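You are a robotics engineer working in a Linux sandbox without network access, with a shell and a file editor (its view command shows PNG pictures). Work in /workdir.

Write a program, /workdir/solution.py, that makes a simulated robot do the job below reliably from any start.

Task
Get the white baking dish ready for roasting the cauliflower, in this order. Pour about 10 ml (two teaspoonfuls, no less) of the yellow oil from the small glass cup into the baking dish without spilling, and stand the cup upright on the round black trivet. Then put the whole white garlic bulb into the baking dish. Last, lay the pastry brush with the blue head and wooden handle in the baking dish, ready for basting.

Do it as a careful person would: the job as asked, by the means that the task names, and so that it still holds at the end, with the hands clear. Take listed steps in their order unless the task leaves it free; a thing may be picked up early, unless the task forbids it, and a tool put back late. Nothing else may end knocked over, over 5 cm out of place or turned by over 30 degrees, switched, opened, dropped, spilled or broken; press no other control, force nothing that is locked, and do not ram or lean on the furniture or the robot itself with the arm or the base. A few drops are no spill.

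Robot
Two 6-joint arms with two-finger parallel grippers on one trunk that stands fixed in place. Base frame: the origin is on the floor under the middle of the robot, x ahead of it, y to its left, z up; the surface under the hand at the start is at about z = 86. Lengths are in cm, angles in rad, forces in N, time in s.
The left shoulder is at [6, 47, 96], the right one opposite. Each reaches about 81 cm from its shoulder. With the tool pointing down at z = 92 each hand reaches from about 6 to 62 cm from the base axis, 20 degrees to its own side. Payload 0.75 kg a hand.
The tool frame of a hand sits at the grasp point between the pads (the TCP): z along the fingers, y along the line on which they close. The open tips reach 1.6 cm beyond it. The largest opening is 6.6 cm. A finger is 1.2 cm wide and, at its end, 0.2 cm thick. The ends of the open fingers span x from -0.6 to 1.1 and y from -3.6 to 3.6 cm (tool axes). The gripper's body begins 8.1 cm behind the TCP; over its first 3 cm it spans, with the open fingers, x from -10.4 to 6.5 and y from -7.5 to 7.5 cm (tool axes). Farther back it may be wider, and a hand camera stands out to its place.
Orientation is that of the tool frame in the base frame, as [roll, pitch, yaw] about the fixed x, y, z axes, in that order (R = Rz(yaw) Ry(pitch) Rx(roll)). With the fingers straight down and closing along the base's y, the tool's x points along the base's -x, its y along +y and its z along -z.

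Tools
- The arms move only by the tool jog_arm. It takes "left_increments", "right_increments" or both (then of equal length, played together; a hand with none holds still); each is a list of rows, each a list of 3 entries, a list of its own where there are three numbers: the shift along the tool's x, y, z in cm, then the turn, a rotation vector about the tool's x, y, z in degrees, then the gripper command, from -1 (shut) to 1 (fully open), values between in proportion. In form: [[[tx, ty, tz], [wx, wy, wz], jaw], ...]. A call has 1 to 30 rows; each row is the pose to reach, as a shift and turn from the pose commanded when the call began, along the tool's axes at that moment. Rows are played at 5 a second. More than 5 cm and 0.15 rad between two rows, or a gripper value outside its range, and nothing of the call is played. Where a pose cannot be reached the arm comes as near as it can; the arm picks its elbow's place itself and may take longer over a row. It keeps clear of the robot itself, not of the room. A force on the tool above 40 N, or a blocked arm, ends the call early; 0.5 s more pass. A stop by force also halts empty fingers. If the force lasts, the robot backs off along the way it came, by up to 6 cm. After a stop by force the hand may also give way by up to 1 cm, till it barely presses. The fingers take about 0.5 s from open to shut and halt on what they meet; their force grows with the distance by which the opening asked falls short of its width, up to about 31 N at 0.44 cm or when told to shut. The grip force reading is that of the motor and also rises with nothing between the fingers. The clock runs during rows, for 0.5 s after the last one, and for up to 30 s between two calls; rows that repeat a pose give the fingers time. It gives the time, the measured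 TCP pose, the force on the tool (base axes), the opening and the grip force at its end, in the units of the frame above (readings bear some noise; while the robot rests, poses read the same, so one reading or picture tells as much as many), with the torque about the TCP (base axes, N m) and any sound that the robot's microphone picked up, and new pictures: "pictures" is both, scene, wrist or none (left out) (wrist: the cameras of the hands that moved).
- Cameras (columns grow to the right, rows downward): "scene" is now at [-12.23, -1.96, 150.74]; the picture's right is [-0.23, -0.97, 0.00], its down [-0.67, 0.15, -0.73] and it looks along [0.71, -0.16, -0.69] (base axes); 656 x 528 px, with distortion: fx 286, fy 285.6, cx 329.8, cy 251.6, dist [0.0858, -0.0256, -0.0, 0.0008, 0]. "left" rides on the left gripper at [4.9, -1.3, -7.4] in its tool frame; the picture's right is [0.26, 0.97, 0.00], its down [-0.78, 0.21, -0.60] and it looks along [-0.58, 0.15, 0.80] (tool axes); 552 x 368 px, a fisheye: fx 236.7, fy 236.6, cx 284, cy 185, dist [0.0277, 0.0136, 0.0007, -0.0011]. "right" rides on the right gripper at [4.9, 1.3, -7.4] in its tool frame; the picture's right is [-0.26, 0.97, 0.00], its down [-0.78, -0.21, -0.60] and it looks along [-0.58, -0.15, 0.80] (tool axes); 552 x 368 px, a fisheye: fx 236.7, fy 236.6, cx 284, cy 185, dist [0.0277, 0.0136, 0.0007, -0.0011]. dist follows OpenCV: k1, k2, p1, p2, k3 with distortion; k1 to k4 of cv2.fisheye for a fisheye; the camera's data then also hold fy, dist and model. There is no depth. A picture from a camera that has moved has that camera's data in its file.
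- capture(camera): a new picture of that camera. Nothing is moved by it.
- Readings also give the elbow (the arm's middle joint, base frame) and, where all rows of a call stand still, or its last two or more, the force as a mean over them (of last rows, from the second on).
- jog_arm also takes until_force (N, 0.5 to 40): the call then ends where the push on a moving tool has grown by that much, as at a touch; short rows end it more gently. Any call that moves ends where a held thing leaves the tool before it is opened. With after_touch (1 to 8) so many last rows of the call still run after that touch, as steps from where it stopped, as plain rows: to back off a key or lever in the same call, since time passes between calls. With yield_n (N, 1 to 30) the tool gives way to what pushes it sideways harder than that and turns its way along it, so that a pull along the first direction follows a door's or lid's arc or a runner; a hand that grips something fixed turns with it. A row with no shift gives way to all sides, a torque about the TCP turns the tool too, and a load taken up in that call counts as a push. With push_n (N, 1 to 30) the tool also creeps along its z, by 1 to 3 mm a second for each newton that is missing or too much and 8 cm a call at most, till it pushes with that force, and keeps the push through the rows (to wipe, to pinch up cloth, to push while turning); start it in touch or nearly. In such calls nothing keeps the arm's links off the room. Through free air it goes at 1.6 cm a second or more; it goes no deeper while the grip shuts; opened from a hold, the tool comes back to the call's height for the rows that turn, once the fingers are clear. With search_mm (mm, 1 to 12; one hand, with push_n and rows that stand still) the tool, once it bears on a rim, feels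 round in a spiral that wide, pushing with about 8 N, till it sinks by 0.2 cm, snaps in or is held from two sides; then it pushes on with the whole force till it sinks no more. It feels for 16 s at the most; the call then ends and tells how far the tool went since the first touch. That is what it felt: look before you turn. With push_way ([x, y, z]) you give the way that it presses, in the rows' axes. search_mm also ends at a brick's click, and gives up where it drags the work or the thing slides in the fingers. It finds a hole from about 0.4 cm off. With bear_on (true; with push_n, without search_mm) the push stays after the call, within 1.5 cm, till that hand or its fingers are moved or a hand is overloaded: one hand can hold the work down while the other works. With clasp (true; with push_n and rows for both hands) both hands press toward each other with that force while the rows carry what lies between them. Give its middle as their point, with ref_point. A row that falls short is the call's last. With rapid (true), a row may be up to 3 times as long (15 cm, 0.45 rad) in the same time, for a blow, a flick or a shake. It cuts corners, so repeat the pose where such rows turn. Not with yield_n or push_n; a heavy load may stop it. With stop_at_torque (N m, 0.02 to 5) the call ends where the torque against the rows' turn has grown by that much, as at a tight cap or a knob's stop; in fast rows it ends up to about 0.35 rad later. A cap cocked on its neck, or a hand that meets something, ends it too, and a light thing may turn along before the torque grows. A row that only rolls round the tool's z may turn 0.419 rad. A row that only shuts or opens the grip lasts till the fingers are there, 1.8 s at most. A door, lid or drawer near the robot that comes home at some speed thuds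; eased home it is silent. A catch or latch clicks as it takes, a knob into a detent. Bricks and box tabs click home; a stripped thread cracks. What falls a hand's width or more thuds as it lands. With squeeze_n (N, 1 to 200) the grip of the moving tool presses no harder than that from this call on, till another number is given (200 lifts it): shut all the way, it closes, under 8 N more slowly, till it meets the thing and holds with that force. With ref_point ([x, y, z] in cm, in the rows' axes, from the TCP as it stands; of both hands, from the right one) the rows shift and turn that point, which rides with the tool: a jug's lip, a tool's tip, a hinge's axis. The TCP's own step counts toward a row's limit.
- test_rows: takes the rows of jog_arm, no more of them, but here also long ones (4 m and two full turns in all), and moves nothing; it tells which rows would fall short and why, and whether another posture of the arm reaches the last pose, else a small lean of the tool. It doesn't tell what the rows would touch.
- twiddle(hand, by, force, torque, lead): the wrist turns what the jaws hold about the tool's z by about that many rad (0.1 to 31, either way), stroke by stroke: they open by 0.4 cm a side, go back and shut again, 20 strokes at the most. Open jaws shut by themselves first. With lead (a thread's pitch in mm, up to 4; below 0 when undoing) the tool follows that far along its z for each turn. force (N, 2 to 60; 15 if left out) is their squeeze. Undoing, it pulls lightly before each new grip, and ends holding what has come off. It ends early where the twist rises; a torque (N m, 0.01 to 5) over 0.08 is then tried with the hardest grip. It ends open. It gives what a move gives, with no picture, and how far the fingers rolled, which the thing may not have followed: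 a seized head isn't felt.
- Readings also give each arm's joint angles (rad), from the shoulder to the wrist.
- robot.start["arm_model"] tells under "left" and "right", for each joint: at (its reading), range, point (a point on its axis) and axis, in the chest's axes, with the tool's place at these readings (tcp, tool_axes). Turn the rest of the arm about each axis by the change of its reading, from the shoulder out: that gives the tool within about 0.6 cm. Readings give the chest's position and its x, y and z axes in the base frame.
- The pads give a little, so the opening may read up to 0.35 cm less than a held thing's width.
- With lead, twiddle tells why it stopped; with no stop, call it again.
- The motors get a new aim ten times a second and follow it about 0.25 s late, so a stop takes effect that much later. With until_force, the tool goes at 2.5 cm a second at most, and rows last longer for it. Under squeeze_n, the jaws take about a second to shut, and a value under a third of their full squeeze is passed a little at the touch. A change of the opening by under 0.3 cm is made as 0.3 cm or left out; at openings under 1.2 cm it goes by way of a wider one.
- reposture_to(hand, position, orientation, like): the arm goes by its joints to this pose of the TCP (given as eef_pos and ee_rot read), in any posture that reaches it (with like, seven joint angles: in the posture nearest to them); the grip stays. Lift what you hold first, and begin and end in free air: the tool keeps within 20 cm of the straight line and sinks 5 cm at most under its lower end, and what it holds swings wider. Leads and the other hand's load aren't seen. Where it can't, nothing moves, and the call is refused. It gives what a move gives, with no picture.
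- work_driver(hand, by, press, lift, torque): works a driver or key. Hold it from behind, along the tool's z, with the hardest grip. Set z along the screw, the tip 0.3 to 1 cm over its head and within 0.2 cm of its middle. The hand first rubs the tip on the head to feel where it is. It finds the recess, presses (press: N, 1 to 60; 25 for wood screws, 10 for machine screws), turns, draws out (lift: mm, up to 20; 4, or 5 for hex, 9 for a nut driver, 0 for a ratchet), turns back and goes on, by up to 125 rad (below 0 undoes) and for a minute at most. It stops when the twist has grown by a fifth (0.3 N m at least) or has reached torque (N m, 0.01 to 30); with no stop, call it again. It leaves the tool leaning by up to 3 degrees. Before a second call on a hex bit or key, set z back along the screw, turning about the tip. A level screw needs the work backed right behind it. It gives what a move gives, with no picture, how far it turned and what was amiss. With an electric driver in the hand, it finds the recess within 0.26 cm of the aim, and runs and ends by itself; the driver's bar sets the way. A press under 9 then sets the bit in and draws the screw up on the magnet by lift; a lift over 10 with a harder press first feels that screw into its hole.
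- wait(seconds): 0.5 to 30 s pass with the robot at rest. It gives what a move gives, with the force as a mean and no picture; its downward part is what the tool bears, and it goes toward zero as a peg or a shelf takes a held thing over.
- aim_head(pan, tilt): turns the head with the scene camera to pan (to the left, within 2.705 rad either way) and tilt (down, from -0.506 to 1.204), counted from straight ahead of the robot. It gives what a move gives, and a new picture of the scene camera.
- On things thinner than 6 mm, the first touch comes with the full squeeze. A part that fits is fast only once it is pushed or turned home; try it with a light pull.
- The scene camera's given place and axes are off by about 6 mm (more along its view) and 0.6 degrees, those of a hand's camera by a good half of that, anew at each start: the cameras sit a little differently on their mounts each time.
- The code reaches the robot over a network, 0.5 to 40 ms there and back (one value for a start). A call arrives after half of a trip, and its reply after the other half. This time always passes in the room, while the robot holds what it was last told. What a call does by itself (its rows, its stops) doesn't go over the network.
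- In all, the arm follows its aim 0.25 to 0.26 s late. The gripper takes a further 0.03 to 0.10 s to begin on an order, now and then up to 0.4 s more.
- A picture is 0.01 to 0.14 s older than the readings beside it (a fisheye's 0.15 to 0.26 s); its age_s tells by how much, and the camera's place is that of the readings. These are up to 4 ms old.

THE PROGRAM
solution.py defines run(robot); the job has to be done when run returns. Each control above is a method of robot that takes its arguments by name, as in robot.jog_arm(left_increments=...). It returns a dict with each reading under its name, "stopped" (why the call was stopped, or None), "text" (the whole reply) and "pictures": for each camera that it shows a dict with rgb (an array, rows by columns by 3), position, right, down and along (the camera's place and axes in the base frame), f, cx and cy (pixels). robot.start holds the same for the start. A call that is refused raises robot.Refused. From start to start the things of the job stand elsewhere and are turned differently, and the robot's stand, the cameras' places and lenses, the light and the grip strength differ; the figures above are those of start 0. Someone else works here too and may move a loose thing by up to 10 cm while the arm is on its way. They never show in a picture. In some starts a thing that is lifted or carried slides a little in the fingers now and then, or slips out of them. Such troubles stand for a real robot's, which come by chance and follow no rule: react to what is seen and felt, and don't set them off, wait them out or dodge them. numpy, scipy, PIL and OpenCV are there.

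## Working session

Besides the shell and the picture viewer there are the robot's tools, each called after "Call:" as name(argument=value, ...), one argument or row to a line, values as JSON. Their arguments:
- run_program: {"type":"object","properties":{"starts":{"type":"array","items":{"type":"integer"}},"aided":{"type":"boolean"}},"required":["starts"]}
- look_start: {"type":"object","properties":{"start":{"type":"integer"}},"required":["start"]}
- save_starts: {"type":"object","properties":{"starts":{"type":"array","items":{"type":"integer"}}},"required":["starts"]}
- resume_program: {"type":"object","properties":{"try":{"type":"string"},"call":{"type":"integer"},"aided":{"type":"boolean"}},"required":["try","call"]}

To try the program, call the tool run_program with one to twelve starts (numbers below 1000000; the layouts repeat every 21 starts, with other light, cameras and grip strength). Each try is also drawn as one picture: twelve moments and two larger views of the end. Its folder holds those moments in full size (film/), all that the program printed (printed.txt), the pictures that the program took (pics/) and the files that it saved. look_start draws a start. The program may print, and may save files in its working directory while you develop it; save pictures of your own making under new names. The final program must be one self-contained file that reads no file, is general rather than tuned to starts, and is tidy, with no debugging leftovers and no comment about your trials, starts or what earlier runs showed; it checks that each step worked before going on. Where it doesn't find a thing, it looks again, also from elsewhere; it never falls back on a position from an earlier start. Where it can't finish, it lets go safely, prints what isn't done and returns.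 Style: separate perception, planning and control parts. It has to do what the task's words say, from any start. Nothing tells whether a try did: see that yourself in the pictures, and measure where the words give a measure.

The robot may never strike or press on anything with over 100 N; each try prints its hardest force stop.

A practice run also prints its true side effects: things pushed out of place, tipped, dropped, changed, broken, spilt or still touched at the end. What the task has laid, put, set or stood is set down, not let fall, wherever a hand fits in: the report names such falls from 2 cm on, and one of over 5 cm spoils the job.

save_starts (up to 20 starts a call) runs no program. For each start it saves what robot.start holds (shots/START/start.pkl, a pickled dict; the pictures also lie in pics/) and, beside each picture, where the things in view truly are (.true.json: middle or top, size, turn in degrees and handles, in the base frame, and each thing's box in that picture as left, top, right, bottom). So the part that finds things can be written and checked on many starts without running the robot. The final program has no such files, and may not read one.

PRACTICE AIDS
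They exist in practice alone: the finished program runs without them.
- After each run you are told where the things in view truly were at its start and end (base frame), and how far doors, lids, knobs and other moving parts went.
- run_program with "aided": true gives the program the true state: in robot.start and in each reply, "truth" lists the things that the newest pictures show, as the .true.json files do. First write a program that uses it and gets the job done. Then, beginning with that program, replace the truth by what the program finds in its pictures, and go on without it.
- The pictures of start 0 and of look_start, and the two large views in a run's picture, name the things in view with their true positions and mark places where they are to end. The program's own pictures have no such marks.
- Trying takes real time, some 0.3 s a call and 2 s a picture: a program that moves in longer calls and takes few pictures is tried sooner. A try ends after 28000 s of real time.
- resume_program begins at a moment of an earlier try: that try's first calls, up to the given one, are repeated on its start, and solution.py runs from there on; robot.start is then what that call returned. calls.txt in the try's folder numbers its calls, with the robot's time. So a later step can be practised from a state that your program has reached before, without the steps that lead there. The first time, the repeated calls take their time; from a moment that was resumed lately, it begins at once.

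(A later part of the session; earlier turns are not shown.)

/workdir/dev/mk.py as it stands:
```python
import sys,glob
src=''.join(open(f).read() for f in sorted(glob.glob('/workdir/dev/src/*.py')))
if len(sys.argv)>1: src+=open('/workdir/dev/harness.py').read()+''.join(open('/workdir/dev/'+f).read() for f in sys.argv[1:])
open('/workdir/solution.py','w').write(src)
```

```bash
cd /workdir/dev; wc -l src/*.py harness.py mk.py lib.py; cat src/a_geometry.py src/b_camera.py
```

```text
  182 src/a_geometry.py
  245 src/b_camera.py
  267 src/c_finders.py
  283 src/d_planning.py
  187 src/e_control.py
  312 src/f_job.py
   71 harness.py
    4 mk.py
   42 lib.py
 1593 total
"""Pour oil into the baking dish, stand the cup on the trivet, add the garlic and the brush.

Parts, from top to bottom: geometry, perception, planning, control, the job.
Lengths are in cm, in the robot's base frame. Angles are in degrees, joint angles in rad.
"""
import math
from dataclasses import dataclass
from functools import cached_property
from itertools import product

import cv2
import numpy as np
from scipy.optimize import least_squares
from scipy.spatial.transform import Rotation

TABLE_Z = 86.0
TABLE_X, TABLE_Y = (20.0, 92.0), (-75.0, 60.0)  # the part of the table that is searched

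CUP_HEIGHT = 4.4
CUP_RADIUS = 4.0
CUP_RIM_RADIUS = 3.87
CUP_RIM_HEIGHT = 4.3
CUP_WALL_SLANT = 10.0
CUP_PROFILE = np.array([[0.0, 2.0], [0.5, 2.55], [1.0, 2.95], [2.0, 3.45], [3.0, 3.75], [4.4, 4.0]])  # height, radius
DISH_HALF_SIZE = np.array([13.1, 11.0])
DISH_HALF_SPAN = 15.5  # with its handles
DISH_CORNER_RADIUS = 3.8
DISH_HEIGHT = 5.5
DISH_RIM_Z = TABLE_Z + DISH_HEIGHT
DISH_FLOOR_Z = TABLE_Z + 0.6
OIL_FILM = 0.175  # depth of a puddle of oil on the dish's floor
TRIVET_RADIUS = 9.0
TRIVET_TOP_Z = TABLE_Z + 1.8
GARLIC_RADIUS = 2.8
GARLIC_WAIST = 2.0  # height of its widest part
BRUSH_LENGTH = 20.6
BRUSH_HEAD_LENGTH = 6.0
BRUSH_THICKNESS = 1.1
FINGER_CORNERS = np.array([[0.8, 3.42, 1.6], [0.8, -3.42, 1.6]])  # of the open fingertips, in the tool frame


class Setback(Exception):
    """Something went wrong that another attempt may put right."""


# ======================================================================================
# Geometry
# ======================================================================================

UP = np.array([0.0, 0.0, 1.0])
FINGERS_DOWN = np.diag([-1.0, 1.0, -1.0])
JOINTS = [0, 1, 3, 4, 5, 6]


def rotation(vector):
    return Rotation.from_rotvec(vector).as_matrix()


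def rotation_vector(matrix):
    return Rotation.from_matrix(matrix).as_rotvec()


def turn(axis, degrees):
    axis = np.eye(3)["xyz".index(axis)] if isinstance(axis, str) else axis
    return rotation(axis * math.radians(degrees))


def heading(degrees):
    return np.array([math.cos(math.radians(degrees)), math.sin(math.radians(degrees)), 0.0])


def bearing(vector):
    return math.degrees(math.atan2(vector[1], vector[0]))


def wrapped(degrees, period=360.0):
    return (degrees + period / 2) % period - period / 2


def at_height(xy, z):
    xy = np.asarray(xy, float)[..., :2]
    return np.concatenate([xy, np.full(xy.shape[:-1] + (1,), float(z))], -1)


def apart(a, b):
    """Horizontal distance."""
    return float(np.hypot(a[0] - b[0], a[1] - b[1]))


def circle(radius, count):
    angles = np.linspace(0, 2 * np.pi, count, endpoint=False)
    return radius * np.stack([np.cos(angles), np.sin(angles), 0 * angles], -1)


def cup_surface(margin=0.0):
    """Points on the cup's outside, in its frame: the origin is in the middle of the rim, and z points up."""
    return np.concatenate([circle(radius + margin, 24) + (height - CUP_RIM_HEIGHT) * UP for height, radius in CUP_PROFILE])


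def orthonormal(matrix):
    u, _, vt = np.linalg.svd(np.asarray(matrix, float))
    return u @ vt


@dataclass
class Pose:
    position: np.ndarray
    axes: np.ndarray

    def __matmul__(self, other):
        return Pose(self.position + self.axes @ other.position, self.axes @ other.axes)

    def inverse(self):
        return Pose(-self.axes.T @ self.position, self.axes.T)

    def place(self, points):
        return np.asarray(points, float) @ self.axes.T + self.position

    def shifted(self, shift):
        return Pose(self.position + shift, self.axes)

    def nudged(self, change):
        """Shifted by change[:3] and turned by change[3:] (rad), along its own axes."""
        return self @ Pose(np.asarray(change[:3]), rotation(change[3:]))

    def toward(self, other, share):
        swing = rotation_vector(other.axes @ self.axes.T)
        return Pose(self.position + share * (other.position - self.position), rotation(share * swing) @ self.axes)

    def gap(self, other):
        """Distance (cm) and angle (rad) to another pose."""
        return (np.linalg.norm(other.position - self.position),
                np.linalg.norm(rotation_vector(other.axes @ self.axes.T)))


class Kinematics:
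    """The six joints of one arm, from the model that the robot reports."""

    def __init__(self, start, hand):
        model, chest = start["arm_model"][hand], np.array(start["chest position"])
        self.rest = np.array(model["at"])[JOINTS]
        self.limits = np.array(model["range"])[JOINTS]
        self.points = np.array(model["point"])[JOINTS] + chest
        axes = np.array(model["axis"])[JOINTS]
        self.axes = axes / np.linalg.norm(axes, axis=1, keepdims=True)
        self.tool = Pose(np.array(model["tcp"]) + chest, orthonormal(np.array(model["tool_axes"]).T))
        self.shoulder = self.points[1]

    def chain(self, joints):
        """The tool's pose, and a point and the axis of each joint."""
        frame, points, axes = Pose(np.zeros(3), np.eye(3)), [], []
        for point, axis, swing in zip(self.points, self.axes, rotation(self.axes * (joints - self.rest)[:, None])):
            points.append(frame.place(point))
            axes.append(frame.axes @ axis)
            frame = frame @ Pose(point - swing @ point, swing)
        return frame @ self.tool, np.array(points), np.array(axes)

    def forward(self, joints):
        return self.chain(joints)[0]

    def inverse(self, pose, seed):
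        """The joint angles near the seed that reach the pose, or None."""
        joints = np.array(seed, float)
        for _ in range(50):
            tool, points, axes = self.chain(joints)
            error = np.r_[pose.position - tool.position, 20 * rotation_vector(pose.axes @ tool.axes.T)]
            if np.abs(error).max() < 0.005:
                inside = (joints > self.limits[:, 0] + 0.06) & (joints < self.limits[:, 1] - 0.06)
                return joints if inside.all() else None
            jacobian = np.r_[np.cross(axes, tool.position - points).T, 20 * axes.T]
            step = np.linalg.solve(jacobian.T @ jacobian + 0.05 * np.eye(6), jacobian.T @ error)
            joints += step * min(1.0, 0.3 / np.abs(step).max())
        return None

    def posture(self, pose):
        """The joint angles for a pose with the elbow up and the wrist bent down, or None."""
        wrist = pose.position - 20 * pose.axes[:, 2]
        seed = np.array([math.radians(bearing(wrist - self.shoulder)) * self.axes[0, 2], 0.2, 1.5, 0.0, 1.0, 0.0])
        tool, _, axes = self.chain(seed)
        seed[5] = rotation_vector(pose.axes @ tool.axes.T) @ axes[5]
        return self.inverse(pose, seed)


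# ======================================================================================
# Perception: cameras and their calibration
# ======================================================================================

BLACK = 58.0


class Camera:
    """One picture with its lens and its place."""

    def __init__(self, picture):
        self.rgb = np.asarray(picture["rgb"])[..., :3].astype(np.float32)
        self.reported = Pose(np.array(picture["position"], float),
                             orthonormal(np.array([picture["right"], picture["down"], picture["along"]]).T))
        self.pose = self.reported
        self.focal = np.array([picture["f"], picture.get("fy", picture["f"])])
        self.centre = np.array([picture["cx"], picture["cy"]])
        self.dist = np.array(picture.get("dist", np.zeros(5)), float)
        self.fisheye = picture.get("model") == "fisheye"

    def project(self, points):
        """Pixels of base-frame points."""
        return self.pixels(self.pose.inverse().place(points))

    def pixels(self, points):
        """Pixels of points in the camera's own frame; those that the lens cannot see land outside the picture."""
        x, y, z = np.moveaxis(points, -1, 0)
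        k, radius = self.dist, np.hypot(x, y) + 1e-9
        angle = np.arctan2(radius, z)
        if self.fisheye:
            a2 = angle ** 2
            scale = angle * (1 + a2 * (k[0] + a2 * (k[1] + a2 * (k[2] + a2 * k[3])))) / radius
            u, v = x * scale, y * scale
        else:
            a, b = x / np.maximum(z, 1e-3), y / np.maximum(z, 1e-3)
            r2 = a * a + b * b
            gain = 1 + r2 * (k[0] + r2 * (k[1] + r2 * k[4]))
            u = a * gain + 2 * k[2] * a * b + k[3] * (r2 + 2 * a * a)
            v = b * gain + k[2] * (r2 + 2 * b * b) + 2 * k[3] * a * b
        return np.where((angle < 1.08)[..., None], np.stack([u, v], -1) * self.focal + self.centre, -99.0)

    def sample(self, image, points, outside=0.0):
        """The values of an image of this camera where it sees the points (an array of rows by columns by 3)."""
        pixels = self.project(points).astype(np.float32)
        return cv2.remap(image, pixels[..., 0], pixels[..., 1], cv2.INTER_LINEAR,
                         borderMode=cv2.BORDER_CONSTANT, borderValue=(outside,) * 4)

    @cached_property
    def tones(self):
        """Log colours, counted from those of the table's wood."""
        shades = np.log(self.rgb + 8)
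        table = self.sample(shades, Grid(TABLE_X, TABLE_Y, 1.0).points(TABLE_Z)).reshape(-1, 3)
        table = table[np.argsort(table.sum(1))]
        table = table[min(np.searchsorted(table.mean(1), math.log(BLACK + 8)), len(table) - 10):]
        return shades - table[int(0.35 * len(table)):int(0.6 * len(table))].mean(0)

    @cached_property
    def black(self):
        """The pixels on and beside black things, such as the robot itself."""
        return eroded(blurred(self.rgb.max(2), 1.0) > BLACK, 5) == 0

    @cached_property
    def bright(self):
        return self.tones.mean(2)

    @cached_property
    def warm(self):
        """Above zero for orange and yellow, below for blue."""
        return self.tones[..., 0] - self.tones[..., 2]

    @cached_property
    def green(self):
        """About zero for all shades of the wood, above for olive and green."""
        return self.tones @ np.float32([-0.62, 1.0, -0.38])


class Grid:
    """A top view of a part of the table: rows run toward the robot, columns to its right."""

    def __init__(self, x_range, y_range, cell):
        self.corner, self.cell = np.array([x_range[1], y_range[1]], float), cell
        rows, columns = np.meshgrid(np.arange(round((x_range[1] - x_range[0]) / cell) + 1),
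                                    np.arange(round((y_range[1] - y_range[0]) / cell) + 1), indexing="ij")
        self.xy = self.to_table(np.stack([rows, columns], -1))

    @classmethod
    def around(cls, centre, half, cell):
        return cls((centre[0] - half, centre[0] + half), (centre[1] - half, centre[1] + half), cell)

    def to_table(self, cells):
        return self.corner - np.asarray(cells, float) * self.cell

    def points(self, z):
        return at_height(self.xy, z)


def softened(error, scale):
    """An error whose square grows only slowly beyond the scale."""
    return np.sign(error) * scale * np.sqrt(np.log1p((error / scale) ** 2))


def blurred(image, sigma):
    return cv2.GaussianBlur(image, (0, 0), sigma)


def eroded(mask, size):
    return cv2.erode(mask.astype(np.uint8), np.ones((size, size), np.uint8))


def largest_blob(mask):
    count, labels, stats, _ = cv2.connectedComponentsWithStats(mask.astype(np.uint8))
    return labels == 1 + stats[1:, cv2.CC_STAT_AREA].argmax() if count > 1 else labels > 0


def grain_map(camera, grid):
    """The wood grain seen from above, and where the camera sees it well."""
    grey = blurred(camera.rgb.mean(2), 1.5)
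    points = grid.points(TABLE_Z)
    seen = camera.sample(grey, points)
    sight = points - camera.pose.position
    distance = np.linalg.norm(sight, axis=-1)
    steepness = -sight[..., 2] / distance
    sharp = (distance / camera.focal[0] / np.sqrt(steepness) < (0.26 if camera.fisheye else 0.5)) & (steepness > 0.33)
    wood = np.percentile(seen[sharp & (seen > 0)], 60)
    bare = eroded((grey > 0.55 * wood) & (grey < 1.7 * wood), 7).astype(np.float32)
    valid = ((camera.sample(bare, points) > 0.99) & sharp).astype(np.float32)
    shade = camera.sample(np.log(camera.rgb + 8).mean(2), points) * valid
    fine, coarse = (blurred(shade, sigma) / (blurred(valid, sigma) + 1e-4) for sigma in (1, 5))
    return np.clip((fine - coarse) * valid, -0.08, 0.08), valid


def match_grain(first, second, reach, half=14, spacing=18):
    """Cells of two grain maps that show the same spot, as rows of four numbers."""
    usable = eroded(first[1], 2 * half + 1) & eroded(second[1], half)
    edge, found = half + reach, []
    for i, j in edge + spacing * np.argwhere(usable[edge:-edge:spacing, edge:-edge:spacing]):
        score = cv2.matchTemplate(second[0][i - edge:i + edge + 1, j - edge:j + edge + 1],
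                                  first[0][i - half:i + half + 1, j - half:j + half + 1], cv2.TM_CCORR_NORMED)
        _, best, _, (x, y) = cv2.minMaxLoc(score)
        if best > 0.5 and 0 < x < 2 * reach and 0 < y < 2 * reach:
            fine = [0.5 * (a - b) / min(a + b - 2 * best, -1e-6)
                    for a, b in (score[[y - 1, y + 1], x], score[y, [x - 1, x + 1]])]
            found.append([i, j, i + y - reach + fine[0], j + x - reach + fine[1]])
    found = np.array(found)
    if len(found) < 12:
        return None
    warp, agreeing = cv2.findHomography(found[:, :2], found[:, 2:], cv2.RANSAC, 1.5)
    return found[agreeing[:, 0] > 0] if warp is not None and agreeing.sum() >= 10 else None


def finger_corners(cameras, tool):
    """Pixels of the open fingers' two corners, from pictures of one hand camera; tool belongs to the first."""
    greys = [camera.rgb.mean(2) for camera in cameras]
    shade = np.median([grey / np.percentile(grey, 70) for grey in greys], 0).astype(np.float32)
    pixels = []
    for corner in FINGER_CORNERS:
        guess, beyond = cameras[0].project(tool.place([corner, corner + [0.3, -0.1 * np.sign(corner[1]), 0.3]]))
        patch = cv2.resize(cv2.getRectSubPix(shade, (50, 50), guess.tolist()), None, fx=4, fy=4,
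                           interpolation=cv2.INTER_CUBIC)
        black = np.percentile(patch, 3)
        finger = largest_blob(patch < black + 0.5 * min(np.percentile(patch, 75) - black, 0.6))
        cells = np.argwhere(finger)[:, ::-1]
        outward = cells @ (beyond - guess) / np.linalg.norm(beyond - guess)
        pixels.append(guess + (cells[outward > outward.max() - 2].mean(0) - 99.5) / 4)
    return np.array(pixels)


class Calibration:
    """How far the joint readings and the cameras' mounts are off.

    The table's grain has to lie at the same place in every picture, and each hand camera has to see
    its fingertips where they are; that fixes all the numbers.
    """

    SPANS = {"right": slice(0, 12), "left": slice(12, 24), "scene": slice(24, 30)}
    ARM_SPREAD = [0.03, 0.015, 0.015, 0.06, 0.04, 0.06] + [0.35] * 3 + [0.006] * 3
    SPREAD = np.array(2 * ARM_SPREAD + [0.6] * 3 + [0.01] * 3)

    def __init__(self, kinematics):
        self.kinematics = kinematics
        self.values = np.zeros(30)

    def joint_offsets(self, hand):
        return self.values[self.SPANS[hand]][:6]

    def true_pose(self, name, camera, joints, values=None):
        own = (self.values if values is None else values)[self.SPANS[name]]
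        if name == "scene":
            return camera.reported.nudged(own)
        arm = self.kinematics[name]
        mount = arm.forward(joints).inverse() @ camera.reported
        return (arm.forward(joints + own[:6]) @ mount).nudged(own[6:])

    def fit(self, views):
        """Fit to views, each (camera name, camera, joint readings). Gives the matches per camera name."""
        grid, corners = Grid((20, 100), (-80, 65), 0.15), {}
        self._place(views)
        for hand in self.kinematics:
            first = next(index for index, view in enumerate(views) if view[0] == hand)
            tool = self.kinematics[hand].forward(views[first][2] + self.joint_offsets(hand))
            corners[first] = finger_corners([camera for name, camera, _ in views if name == hand], tool)
        for reach, tolerance in ((30, 4.0), (12, 2.0), (5, 1.5)):
            owners, rays = self._matches(views, grid, reach)
            fit = least_squares(self._misfit, self.values, x_scale=self.SPREAD, max_nfev=25,
                                args=(views, owners, rays, corners, tolerance))
            self.values = fit.x
            self._place(views)
        good = np.abs(fit.fun[:2 * len(owners)]).reshape(-1, 2).max(1) < 1.0
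        names = np.array([name for name, _, _ in views])[owners[good]]
        return {name: int((names == name).sum()) for name in self.SPANS}

    def _place(self, views):
        for name, camera, joints in views:
            camera.pose = self.true_pose(name, camera, joints)

    @staticmethod
    def _matches(views, grid, reach):
        maps = [grain_map(camera, grid) for _, camera, _ in views]
        owners, rays = [np.zeros((0, 2), int)], [np.zeros((0, 2, 3))]
        for i in range(len(views)):
            for j in range(i):
                cells = match_grain(maps[i], maps[j], reach)
                if cells is not None:
                    spots = at_height(grid.to_table(cells.reshape(-1, 2, 2)), TABLE_Z)
                    owners.append(np.tile([i, j], (len(cells), 1)))
                    rays.append(np.stack([views[view][1].pose.inverse().place(spots[:, side])
                                          for side, view in enumerate((i, j))], 1))
        return np.concatenate(owners), np.concatenate(rays)

    def _misfit(self, values, views, owners, rays, corners, tolerance):
        poses = [self.true_pose(*view, values) for view in views]
        origins = np.array([pose.position for pose in poses])[owners]
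        ways = np.einsum("nsij,nsj->nsi", np.array([pose.axes for pose in poses])[owners], rays)
        stretch = (TABLE_Z - origins[..., 2]) / ways[..., 2]
        spots = origins[..., :2] + ways[..., :2] * stretch[..., None]
        error = (spots[:, 0] - spots[:, 1]) / (0.08 * np.sqrt(np.abs(stretch.prod(1))))[:, None]
        misfits = [softened(error, tolerance).ravel()]
        for index, pixels in corners.items():
            hand, camera, joints = views[index]
            tool = self.kinematics[hand].forward(joints + values[self.SPANS[hand]][:6])
            seen = camera.pixels(poses[index].inverse().place(tool.place(FINGER_CORNERS)))
            misfits.append(8 * softened(seen - pixels, 4.0).ravel())
        return np.concatenate(misfits + [3 * values / self.SPREAD])
```

```bash
cd /workdir/dev; cat src/c_finders.py
```

```text
# ======================================================================================
# Perception: the things of the job
# ======================================================================================

def lying_at(xy, yaw, z=TABLE_Z):
    return Pose(at_height(xy, z), turn("z", yaw))


def climb(score, start, steps, rounds=5, width=2):
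    """The numbers near the start with the best score, searched on ever finer lattices, and that score."""
    best, steps = np.array(start, float), np.array(steps, float)
    lattice = np.array(list(product(range(-width, width + 1), repeat=len(best))))
    for _ in range(rounds):
        candidates = best + lattice * steps
        scores = score(candidates)
        best, steps = candidates[scores.argmax()], steps * (0.5 if width > 1 else 0.7)
    return best, float(scores.max())


def scatter(score, usual, rounds=8, count=3000):
    """The change from zero with the best score, searched at random; changes beyond the usual ones count for less."""
    chance, usual = np.random.default_rng(0), np.array(usual, float)
    best, spread = np.zeros((1, len(usual))), usual
    for _ in range(rounds):
        changes = np.r_[best, best[chance.integers(len(best), size=count)] + spread * chance.normal(size=(count, len(usual)))]
        scores = score(changes) - 0.006 * ((changes / usual) ** 2).sum(1)
        best, spread = changes[np.argsort(-scores)[:40]], spread * 0.6
    return best[0], float(scores.max())


def laid_out(points, placings):
    """Points of a thing's own frame for each of many placings (x, y, yaw) on the table."""
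    axes = rotation(np.radians(placings[:, 2:3]) * UP)
    return np.einsum("nij,pj->npi", axes, points) + at_height(placings[:, None], 0.0)


def contrast(camera, image, inner, outer, full):
    """For each row of point pairs: how clearly the image is higher at the inner ones, from -1 to 1."""
    step = camera.sample(image, inner, np.nan) - camera.sample(image, outer, np.nan)
    return np.tanh(np.nan_to_num(step) / full).mean(1)


def ring_kernel(inner, outer, cell):
    span = np.arange(-math.ceil(outer / cell), math.ceil(outer / cell) + 1) * cell
    radius = np.hypot(span[:, None], span[None])
    kernel = ((radius >= inner) & (radius <= outer)).astype(np.float32)
    return kernel / kernel.sum()


def ring_mean(image, inner, outer, cell):
    return cv2.filter2D(image.astype(np.float32), -1, ring_kernel(inner, outer, cell), borderType=cv2.BORDER_CONSTANT)


def peaks(score, grid, floor, spacing):
    """Places on the table where the score is highest nearby and above the floor, the best first."""
    size = 2 * round(spacing / grid.cell) + 1
    cells = np.argwhere((score >= cv2.dilate(score, np.ones((size, size), np.uint8))) & (score > floor))
    return grid.to_table(cells[np.argsort(-score[tuple(cells.T)])])


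def search_grid(near, reach, cell):
    return Grid(TABLE_X, TABLE_Y, cell) if near is None else Grid.around(near, reach, cell)


def rounded_outline(half_size, radius, z):
    """Points round a rectangle with round corners, and the outward direction at each."""
    far = circle(20.0, 72)[:, :2]
    for _ in range(8):
        core = np.clip(far, radius - half_size, half_size - radius)
        outward = (far - core) / np.linalg.norm(far - core, axis=1, keepdims=True)
        edge = core + radius * outward
        far = far * ((np.linalg.norm(edge, axis=1) + 0.05) / np.linalg.norm(far, axis=1))[:, None]
    return at_height(edge, z), at_height(outward, 0.0)


def dish_score(camera):
    """A function that tells how well placings of the dish fit the picture, judged that deep beside its outline."""
    handles = np.array([[DISH_HALF_SPAN * end, side, DISH_RIM_Z - 0.3] for end in (1, -1) for side in range(-4, 5)])
    parts = (rounded_outline(DISH_HALF_SIZE, DISH_CORNER_RADIUS, DISH_RIM_Z),
             rounded_outline(DISH_HALF_SIZE - 1.3, DISH_CORNER_RADIUS - 0.7, TABLE_Z + 0.7),
             (handles, np.sign(handles) * [1, 0, 0]))
    points, outward = (np.concatenate(part) for part in zip(*parts))
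    whiteness = np.clip(camera.bright, 0.15, 0.55)
    wood = (np.abs(camera.bright) < 0.25).astype(np.float32)

    def score(placings, depth=0.6):
        inner, outer = (laid_out(points + way * depth * outward, placings) for way in (-1, 1))
        return contrast(camera, whiteness, inner, outer, 0.4) - camera.sample(wood, inner).mean(1)

    return score


def best_dish_placing(score, middle, reach):
    fits, shifts = [], list(product(np.arange(-reach, reach + 0.1, 1.5), repeat=2))
    for yaws in (range(0, 60, 10), range(60, 120, 10), range(120, 180, 10)):
        placings = np.array([[*(middle[:2] + shift), yaw] for shift in shifts for yaw in yaws])
        fits.append(climb(score, placings[score(placings, 1.5).argmax()], [0.7, 0.7, 4]))
    return max(fits, key=lambda fit: fit[1])


def find_dish(camera):
    """The pose of the dish's foot (x along its length) in a picture from far off, or None."""
    grid = search_grid(None, 0, 0.5)
    fullness = ring_mean(camera.sample(camera.bright, grid.points(DISH_RIM_Z - 1)) > 0.4, 0, 12, grid.cell)
    if fullness.max() < 0.4:
        return None
    placing, quality = best_dish_placing(dish_score(camera), peaks(fullness, grid, 0.39, 10)[0], 7.5)
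    return lying_at(placing, placing[2]) if quality > 0.1 else None


def dish_has_moved(camera, dish):
    """Whether what shows of the dish beside the arm fits another place clearly better than the known one."""
    score = dish_score(camera)
    here = climb(score, [*dish.position[:2], bearing(dish.axes[:, 0])], [0.25, 0.25, 1.2], rounds=3)[1]
    return best_dish_placing(score, dish.position, 10.5)[1] > here + 0.06


def find_trivet(camera):
    """The middle of the trivet's top, known by its ring and its bars, or None."""
    grid = search_grid(None, 0, 0.25)
    down, across = np.gradient(blurred(camera.sample(camera.bright, grid.points(TRIVET_TOP_Z), np.nan), 0.8))
    slope = np.nan_to_num(across + 1j * down)
    grain = (slope ** 2 / (np.abs(slope) ** 2 + 0.03 ** 2)).astype(np.complex64)
    kernel = ring_kernel(TRIVET_RADIUS - 1.3, TRIVET_RADIUS + 0.1, grid.cell)
    span = np.arange(len(kernel)) - len(kernel) // 2
    twice = 2 * np.arctan2(span[:, None], span[None])
    ring = sum(cv2.filter2D(part.copy(), -1, kernel * wave(twice), borderType=cv2.BORDER_CONSTANT)
               for part, wave in ((grain.real, np.cos), (grain.imag, np.sin)))
    bars = np.hypot(*(ring_mean(part, 0, TRIVET_RADIUS - 1.5, grid.cell) for part in (grain.real, grain.imag)))
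    found = peaks(np.sqrt(np.maximum(ring, 0) * bars), grid, 0.43, 8)
    return at_height(found[0], TRIVET_TOP_Z) if len(found) else None


def oil_map(camera, grid):
    """How much each place looks like the oil in a glass: olive, and no brighter than the wood."""
    points = grid.points(TABLE_Z + 1.5)
    bright, warm, green = (camera.sample(image, points) for image in (camera.bright, camera.warm, camera.green))
    green, warm = (ring_mean(image, 0, 2.2, grid.cell) - ring_mean(image, 5, 7, grid.cell) for image in (green, warm))
    plain = ring_mean(np.abs(bright - ring_mean(bright, 5, 7, grid.cell)) < 0.3, 0, 2.2, grid.cell)
    return np.tanh(green / 0.04) * plain * np.clip(0.6 + warm / 0.15, 0.3, 1.0)


def guess_cup_places(camera):
    """Places where the oil cup may stand, from a picture taken far off, the likeliest first."""
    grid = search_grid(None, 0, 0.4)
    return list(at_height(peaks(oil_map(camera, grid), grid, 0.2, 4), TABLE_Z))


def rim_image(camera):
    """High along thin greenish lines, such as the bead of the cup's rim."""
    green = np.log(camera.rgb + 20) @ np.float32([-0.62, 1.0, -0.38])
    ridge = np.tanh((blurred(green, 1.8) - blurred(green, 6)) / 0.015)
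    return ridge * (blurred(camera.rgb.mean(2), 1.5) > 45)


def find_cup(camera, near, floor_z=TABLE_Z):
    """The middle of the standing cup's rim in a close picture, or None."""
    grid, ridge = search_grid(near, 18, 0.12), rim_image(camera)
    rim_z, rim = floor_z + CUP_RIM_HEIGHT, circle(CUP_RIM_RADIUS, 72)
    score = ring_mean(camera.sample(ridge, grid.points(rim_z)), CUP_RIM_RADIUS - 0.15, CUP_RIM_RADIUS + 0.15, grid.cell)
    for place in peaks(score, grid, 0.2, 3)[:3]:
        middle, quality = climb(lambda c: camera.sample(ridge, c[:, None] + rim).mean(1),
                                at_height(place, rim_z), [0.2, 0.2, 0.1], rounds=4, width=4)
        contents = camera.sample(camera.bright, (middle - 2.8 * UP + circle(1.5, 24))[None])
        if quality > 0.35 and np.median(contents) < 0.45:
            return middle
    return None


def yellowness(camera):
    return blurred(1 - camera.rgb[..., 2] / (camera.rgb[..., :2].mean(2) + 1), 0.7)


def find_held_cup(camera, expected):
    """The pose of the held cup's rim, which may have swung about its pinched wall or slid; None if not seen."""
    ridge, eye = rim_image(camera) * (yellowness(camera) < 0.3), expected.inverse().place(camera.pose.position)
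    rim, pinch = circle(CUP_RIM_RADIUS, 72), np.array([0, CUP_RIM_RADIUS, -1.0])

    def swings(changes):
        return rotation(np.radians(changes[:, :3] * [1, 1, 0]))

    def score(changes):
        axes = swings(changes)
        points = np.einsum("nij,pj->npi", axes, rim - pinch) + pinch + changes[:, None, 2:]
        seen_from_above = ((eye - points[:, 0]) * axes[:, :, 2]).sum(1) > 1.0
        return seen_from_above * camera.sample(ridge, expected.place(points)).mean(1)

    change, quality = scatter(score, [6, 12, 0.6, 0.3, 0.4])
    swing = swings(change[None])[0]
    return expected @ Pose(pinch + change[2:] - swing @ pinch, swing) if quality > 0.25 else None


def measure_puddle(camera, spot, cup):
    """The volume (ml) of the puddle near the spot; None if the cup and the hands hide too much of the place."""
    hidden = camera.black.astype(np.uint8)
    cv2.fillConvexPoly(hidden, cv2.convexHull(camera.project(cup.place(cup_surface(0.5))).astype(np.int32)), 1)
    yellow = np.where(hidden, np.nan, yellowness(camera)).astype(np.float32)
    ring, surface = circle(1.0, 72), DISH_FLOOR_Z + OIL_FILM / 2
    around = camera.sample(yellow, (at_height(spot, surface) + 5 * ring)[None], np.nan)
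    if np.isfinite(around).mean() < 0.3:
        return None
    yellow = np.clip(yellow - np.clip(np.nanpercentile(around, 20), -0.1, 0.1), 0.03, 0.3)

    def score(circles):
        middles, radii = at_height(circles[:, None], surface), circles[:, 2, None, None]
        return contrast(camera, yellow, middles + ring * (radii - 0.3), middles + ring * (radii + 0.3), 0.2)

    circles = np.array([[*(spot[:2] + shift), radius] for shift in product(np.arange(-2, 2.1, 0.25), repeat=2)
                        for radius in np.arange(1.0, 7.0, 0.2)])
    (*middle, radius), quality = climb(score, circles[score(circles).argmax()], [0.12, 0.12, 0.1])
    radii = np.arange(radius / 2, radius + 1.5, 0.04)
    rays = camera.sample(yellow, at_height(middle, surface) + ring[:, None] * radii[:, None], np.nan)
    steps = np.nan_to_num(rays[:, :-8] - rays[:, 8:])
    edge = radii[4 + steps.argmax(1)][steps.max(1) > 0.08]
    return math.pi * float(np.mean(edge ** 2)) * OIL_FILM if quality > 0.2 and len(edge) > 8 else 0.0


def guess_garlic_places(camera, near=None):
    """Places of small white round things, the one with the most garlic-like tint first."""
    grid = search_grid(near, 16, 0.25)
    white = np.clip(camera.sample(camera.bright, grid.points(TABLE_Z + GARLIC_WAIST + 0.3)), 0.1, 0.7)
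    score = ring_mean(white, 0, GARLIC_RADIUS - 0.3, grid.cell) - ring_mean(white, 3.4, 4.4, grid.cell)
    places = at_height(peaks(blurred(score, 1), grid, 0.25, 3), TABLE_Z)
    tint = camera.warm - 3 * camera.green
    disc = np.concatenate([circle(radius, 16) for radius in (0.7, 1.4)]) + (GARLIC_WAIST + 0.3) * UP
    return sorted(places, key=lambda place: -np.median(camera.sample(tint, (place + disc)[None])))


def find_garlic(camera, near):
    """Where the garlic stands, from a close picture taken from above, or None."""
    edge = circle(1.0, 54)

    def score(places):
        waists = at_height(places, TABLE_Z + GARLIC_WAIST)[:, None]
        return contrast(camera, camera.bright, waists + edge * (GARLIC_RADIUS - 0.35),
                        waists + edge * (GARLIC_RADIUS + 0.05), 0.5)

    for guess in guess_garlic_places(camera, near)[:3]:
        place, quality = climb(score, guess[:2], [0.2, 0.2], rounds=3, width=5)
        if quality > 0.35:
            return at_height(place, TABLE_Z)
    return None


def find_brush(camera, near=None, floor_z=TABLE_Z):
    """The pose of the brush's middle on its floor (x toward the blue head), or None."""
    grid, z = search_grid(near, 24, 0.3), floor_z + 0.7 * BRUSH_THICKNESS
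    half, neck = BRUSH_LENGTH / 2, BRUSH_LENGTH / 2 - BRUSH_HEAD_LENGTH
    warm = blurred(camera.warm, 0.8)
    handle, head = np.linspace(0.8 - half, neck - 0.3, 24), np.linspace(neck + 0.3, half - 0.6, 10)
    pairs = [([x, 0.45 * side, z], [x, 1.45 * side, z]) for x in handle for side in (1, -1)]
    pairs += [([x, 2.3 * side, z], [x, 1.3 * side, z]) for x in head for side in (1, -1)]
    pairs += [([neck - 0.4, y, z], [neck + 0.4, y, z]) for y in np.linspace(-0.7, 0.7, 10)]
    warmer, colder = np.array(pairs).transpose(1, 0, 2)

    def score(placings):
        return contrast(camera, warm, laid_out(warmer, placings), laid_out(colder, placings), 0.4)

    fits = []
    for blue in peaks(ring_mean(camera.sample(warm, grid.points(z)) < -0.3, 0, 3, grid.cell), grid, 0.15, 4)[:4]:
        placings = np.array([[*(blue - back * heading(yaw)[:2] + side * heading(yaw + 90)[:2]), yaw]
                             for yaw in range(0, 360, 4) for back in (5.5, 6.5, 7.5) for side in (-0.5, 0, 0.5)])
        fits.append(climb(score, placings[score(placings).argmax()], [0.4, 0.4, 2]))
    placing, quality = max(fits, key=lambda fit: fit[1], default=(None, 0))
    return lying_at(placing, placing[2], floor_z) if quality > 0.3 else None
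```

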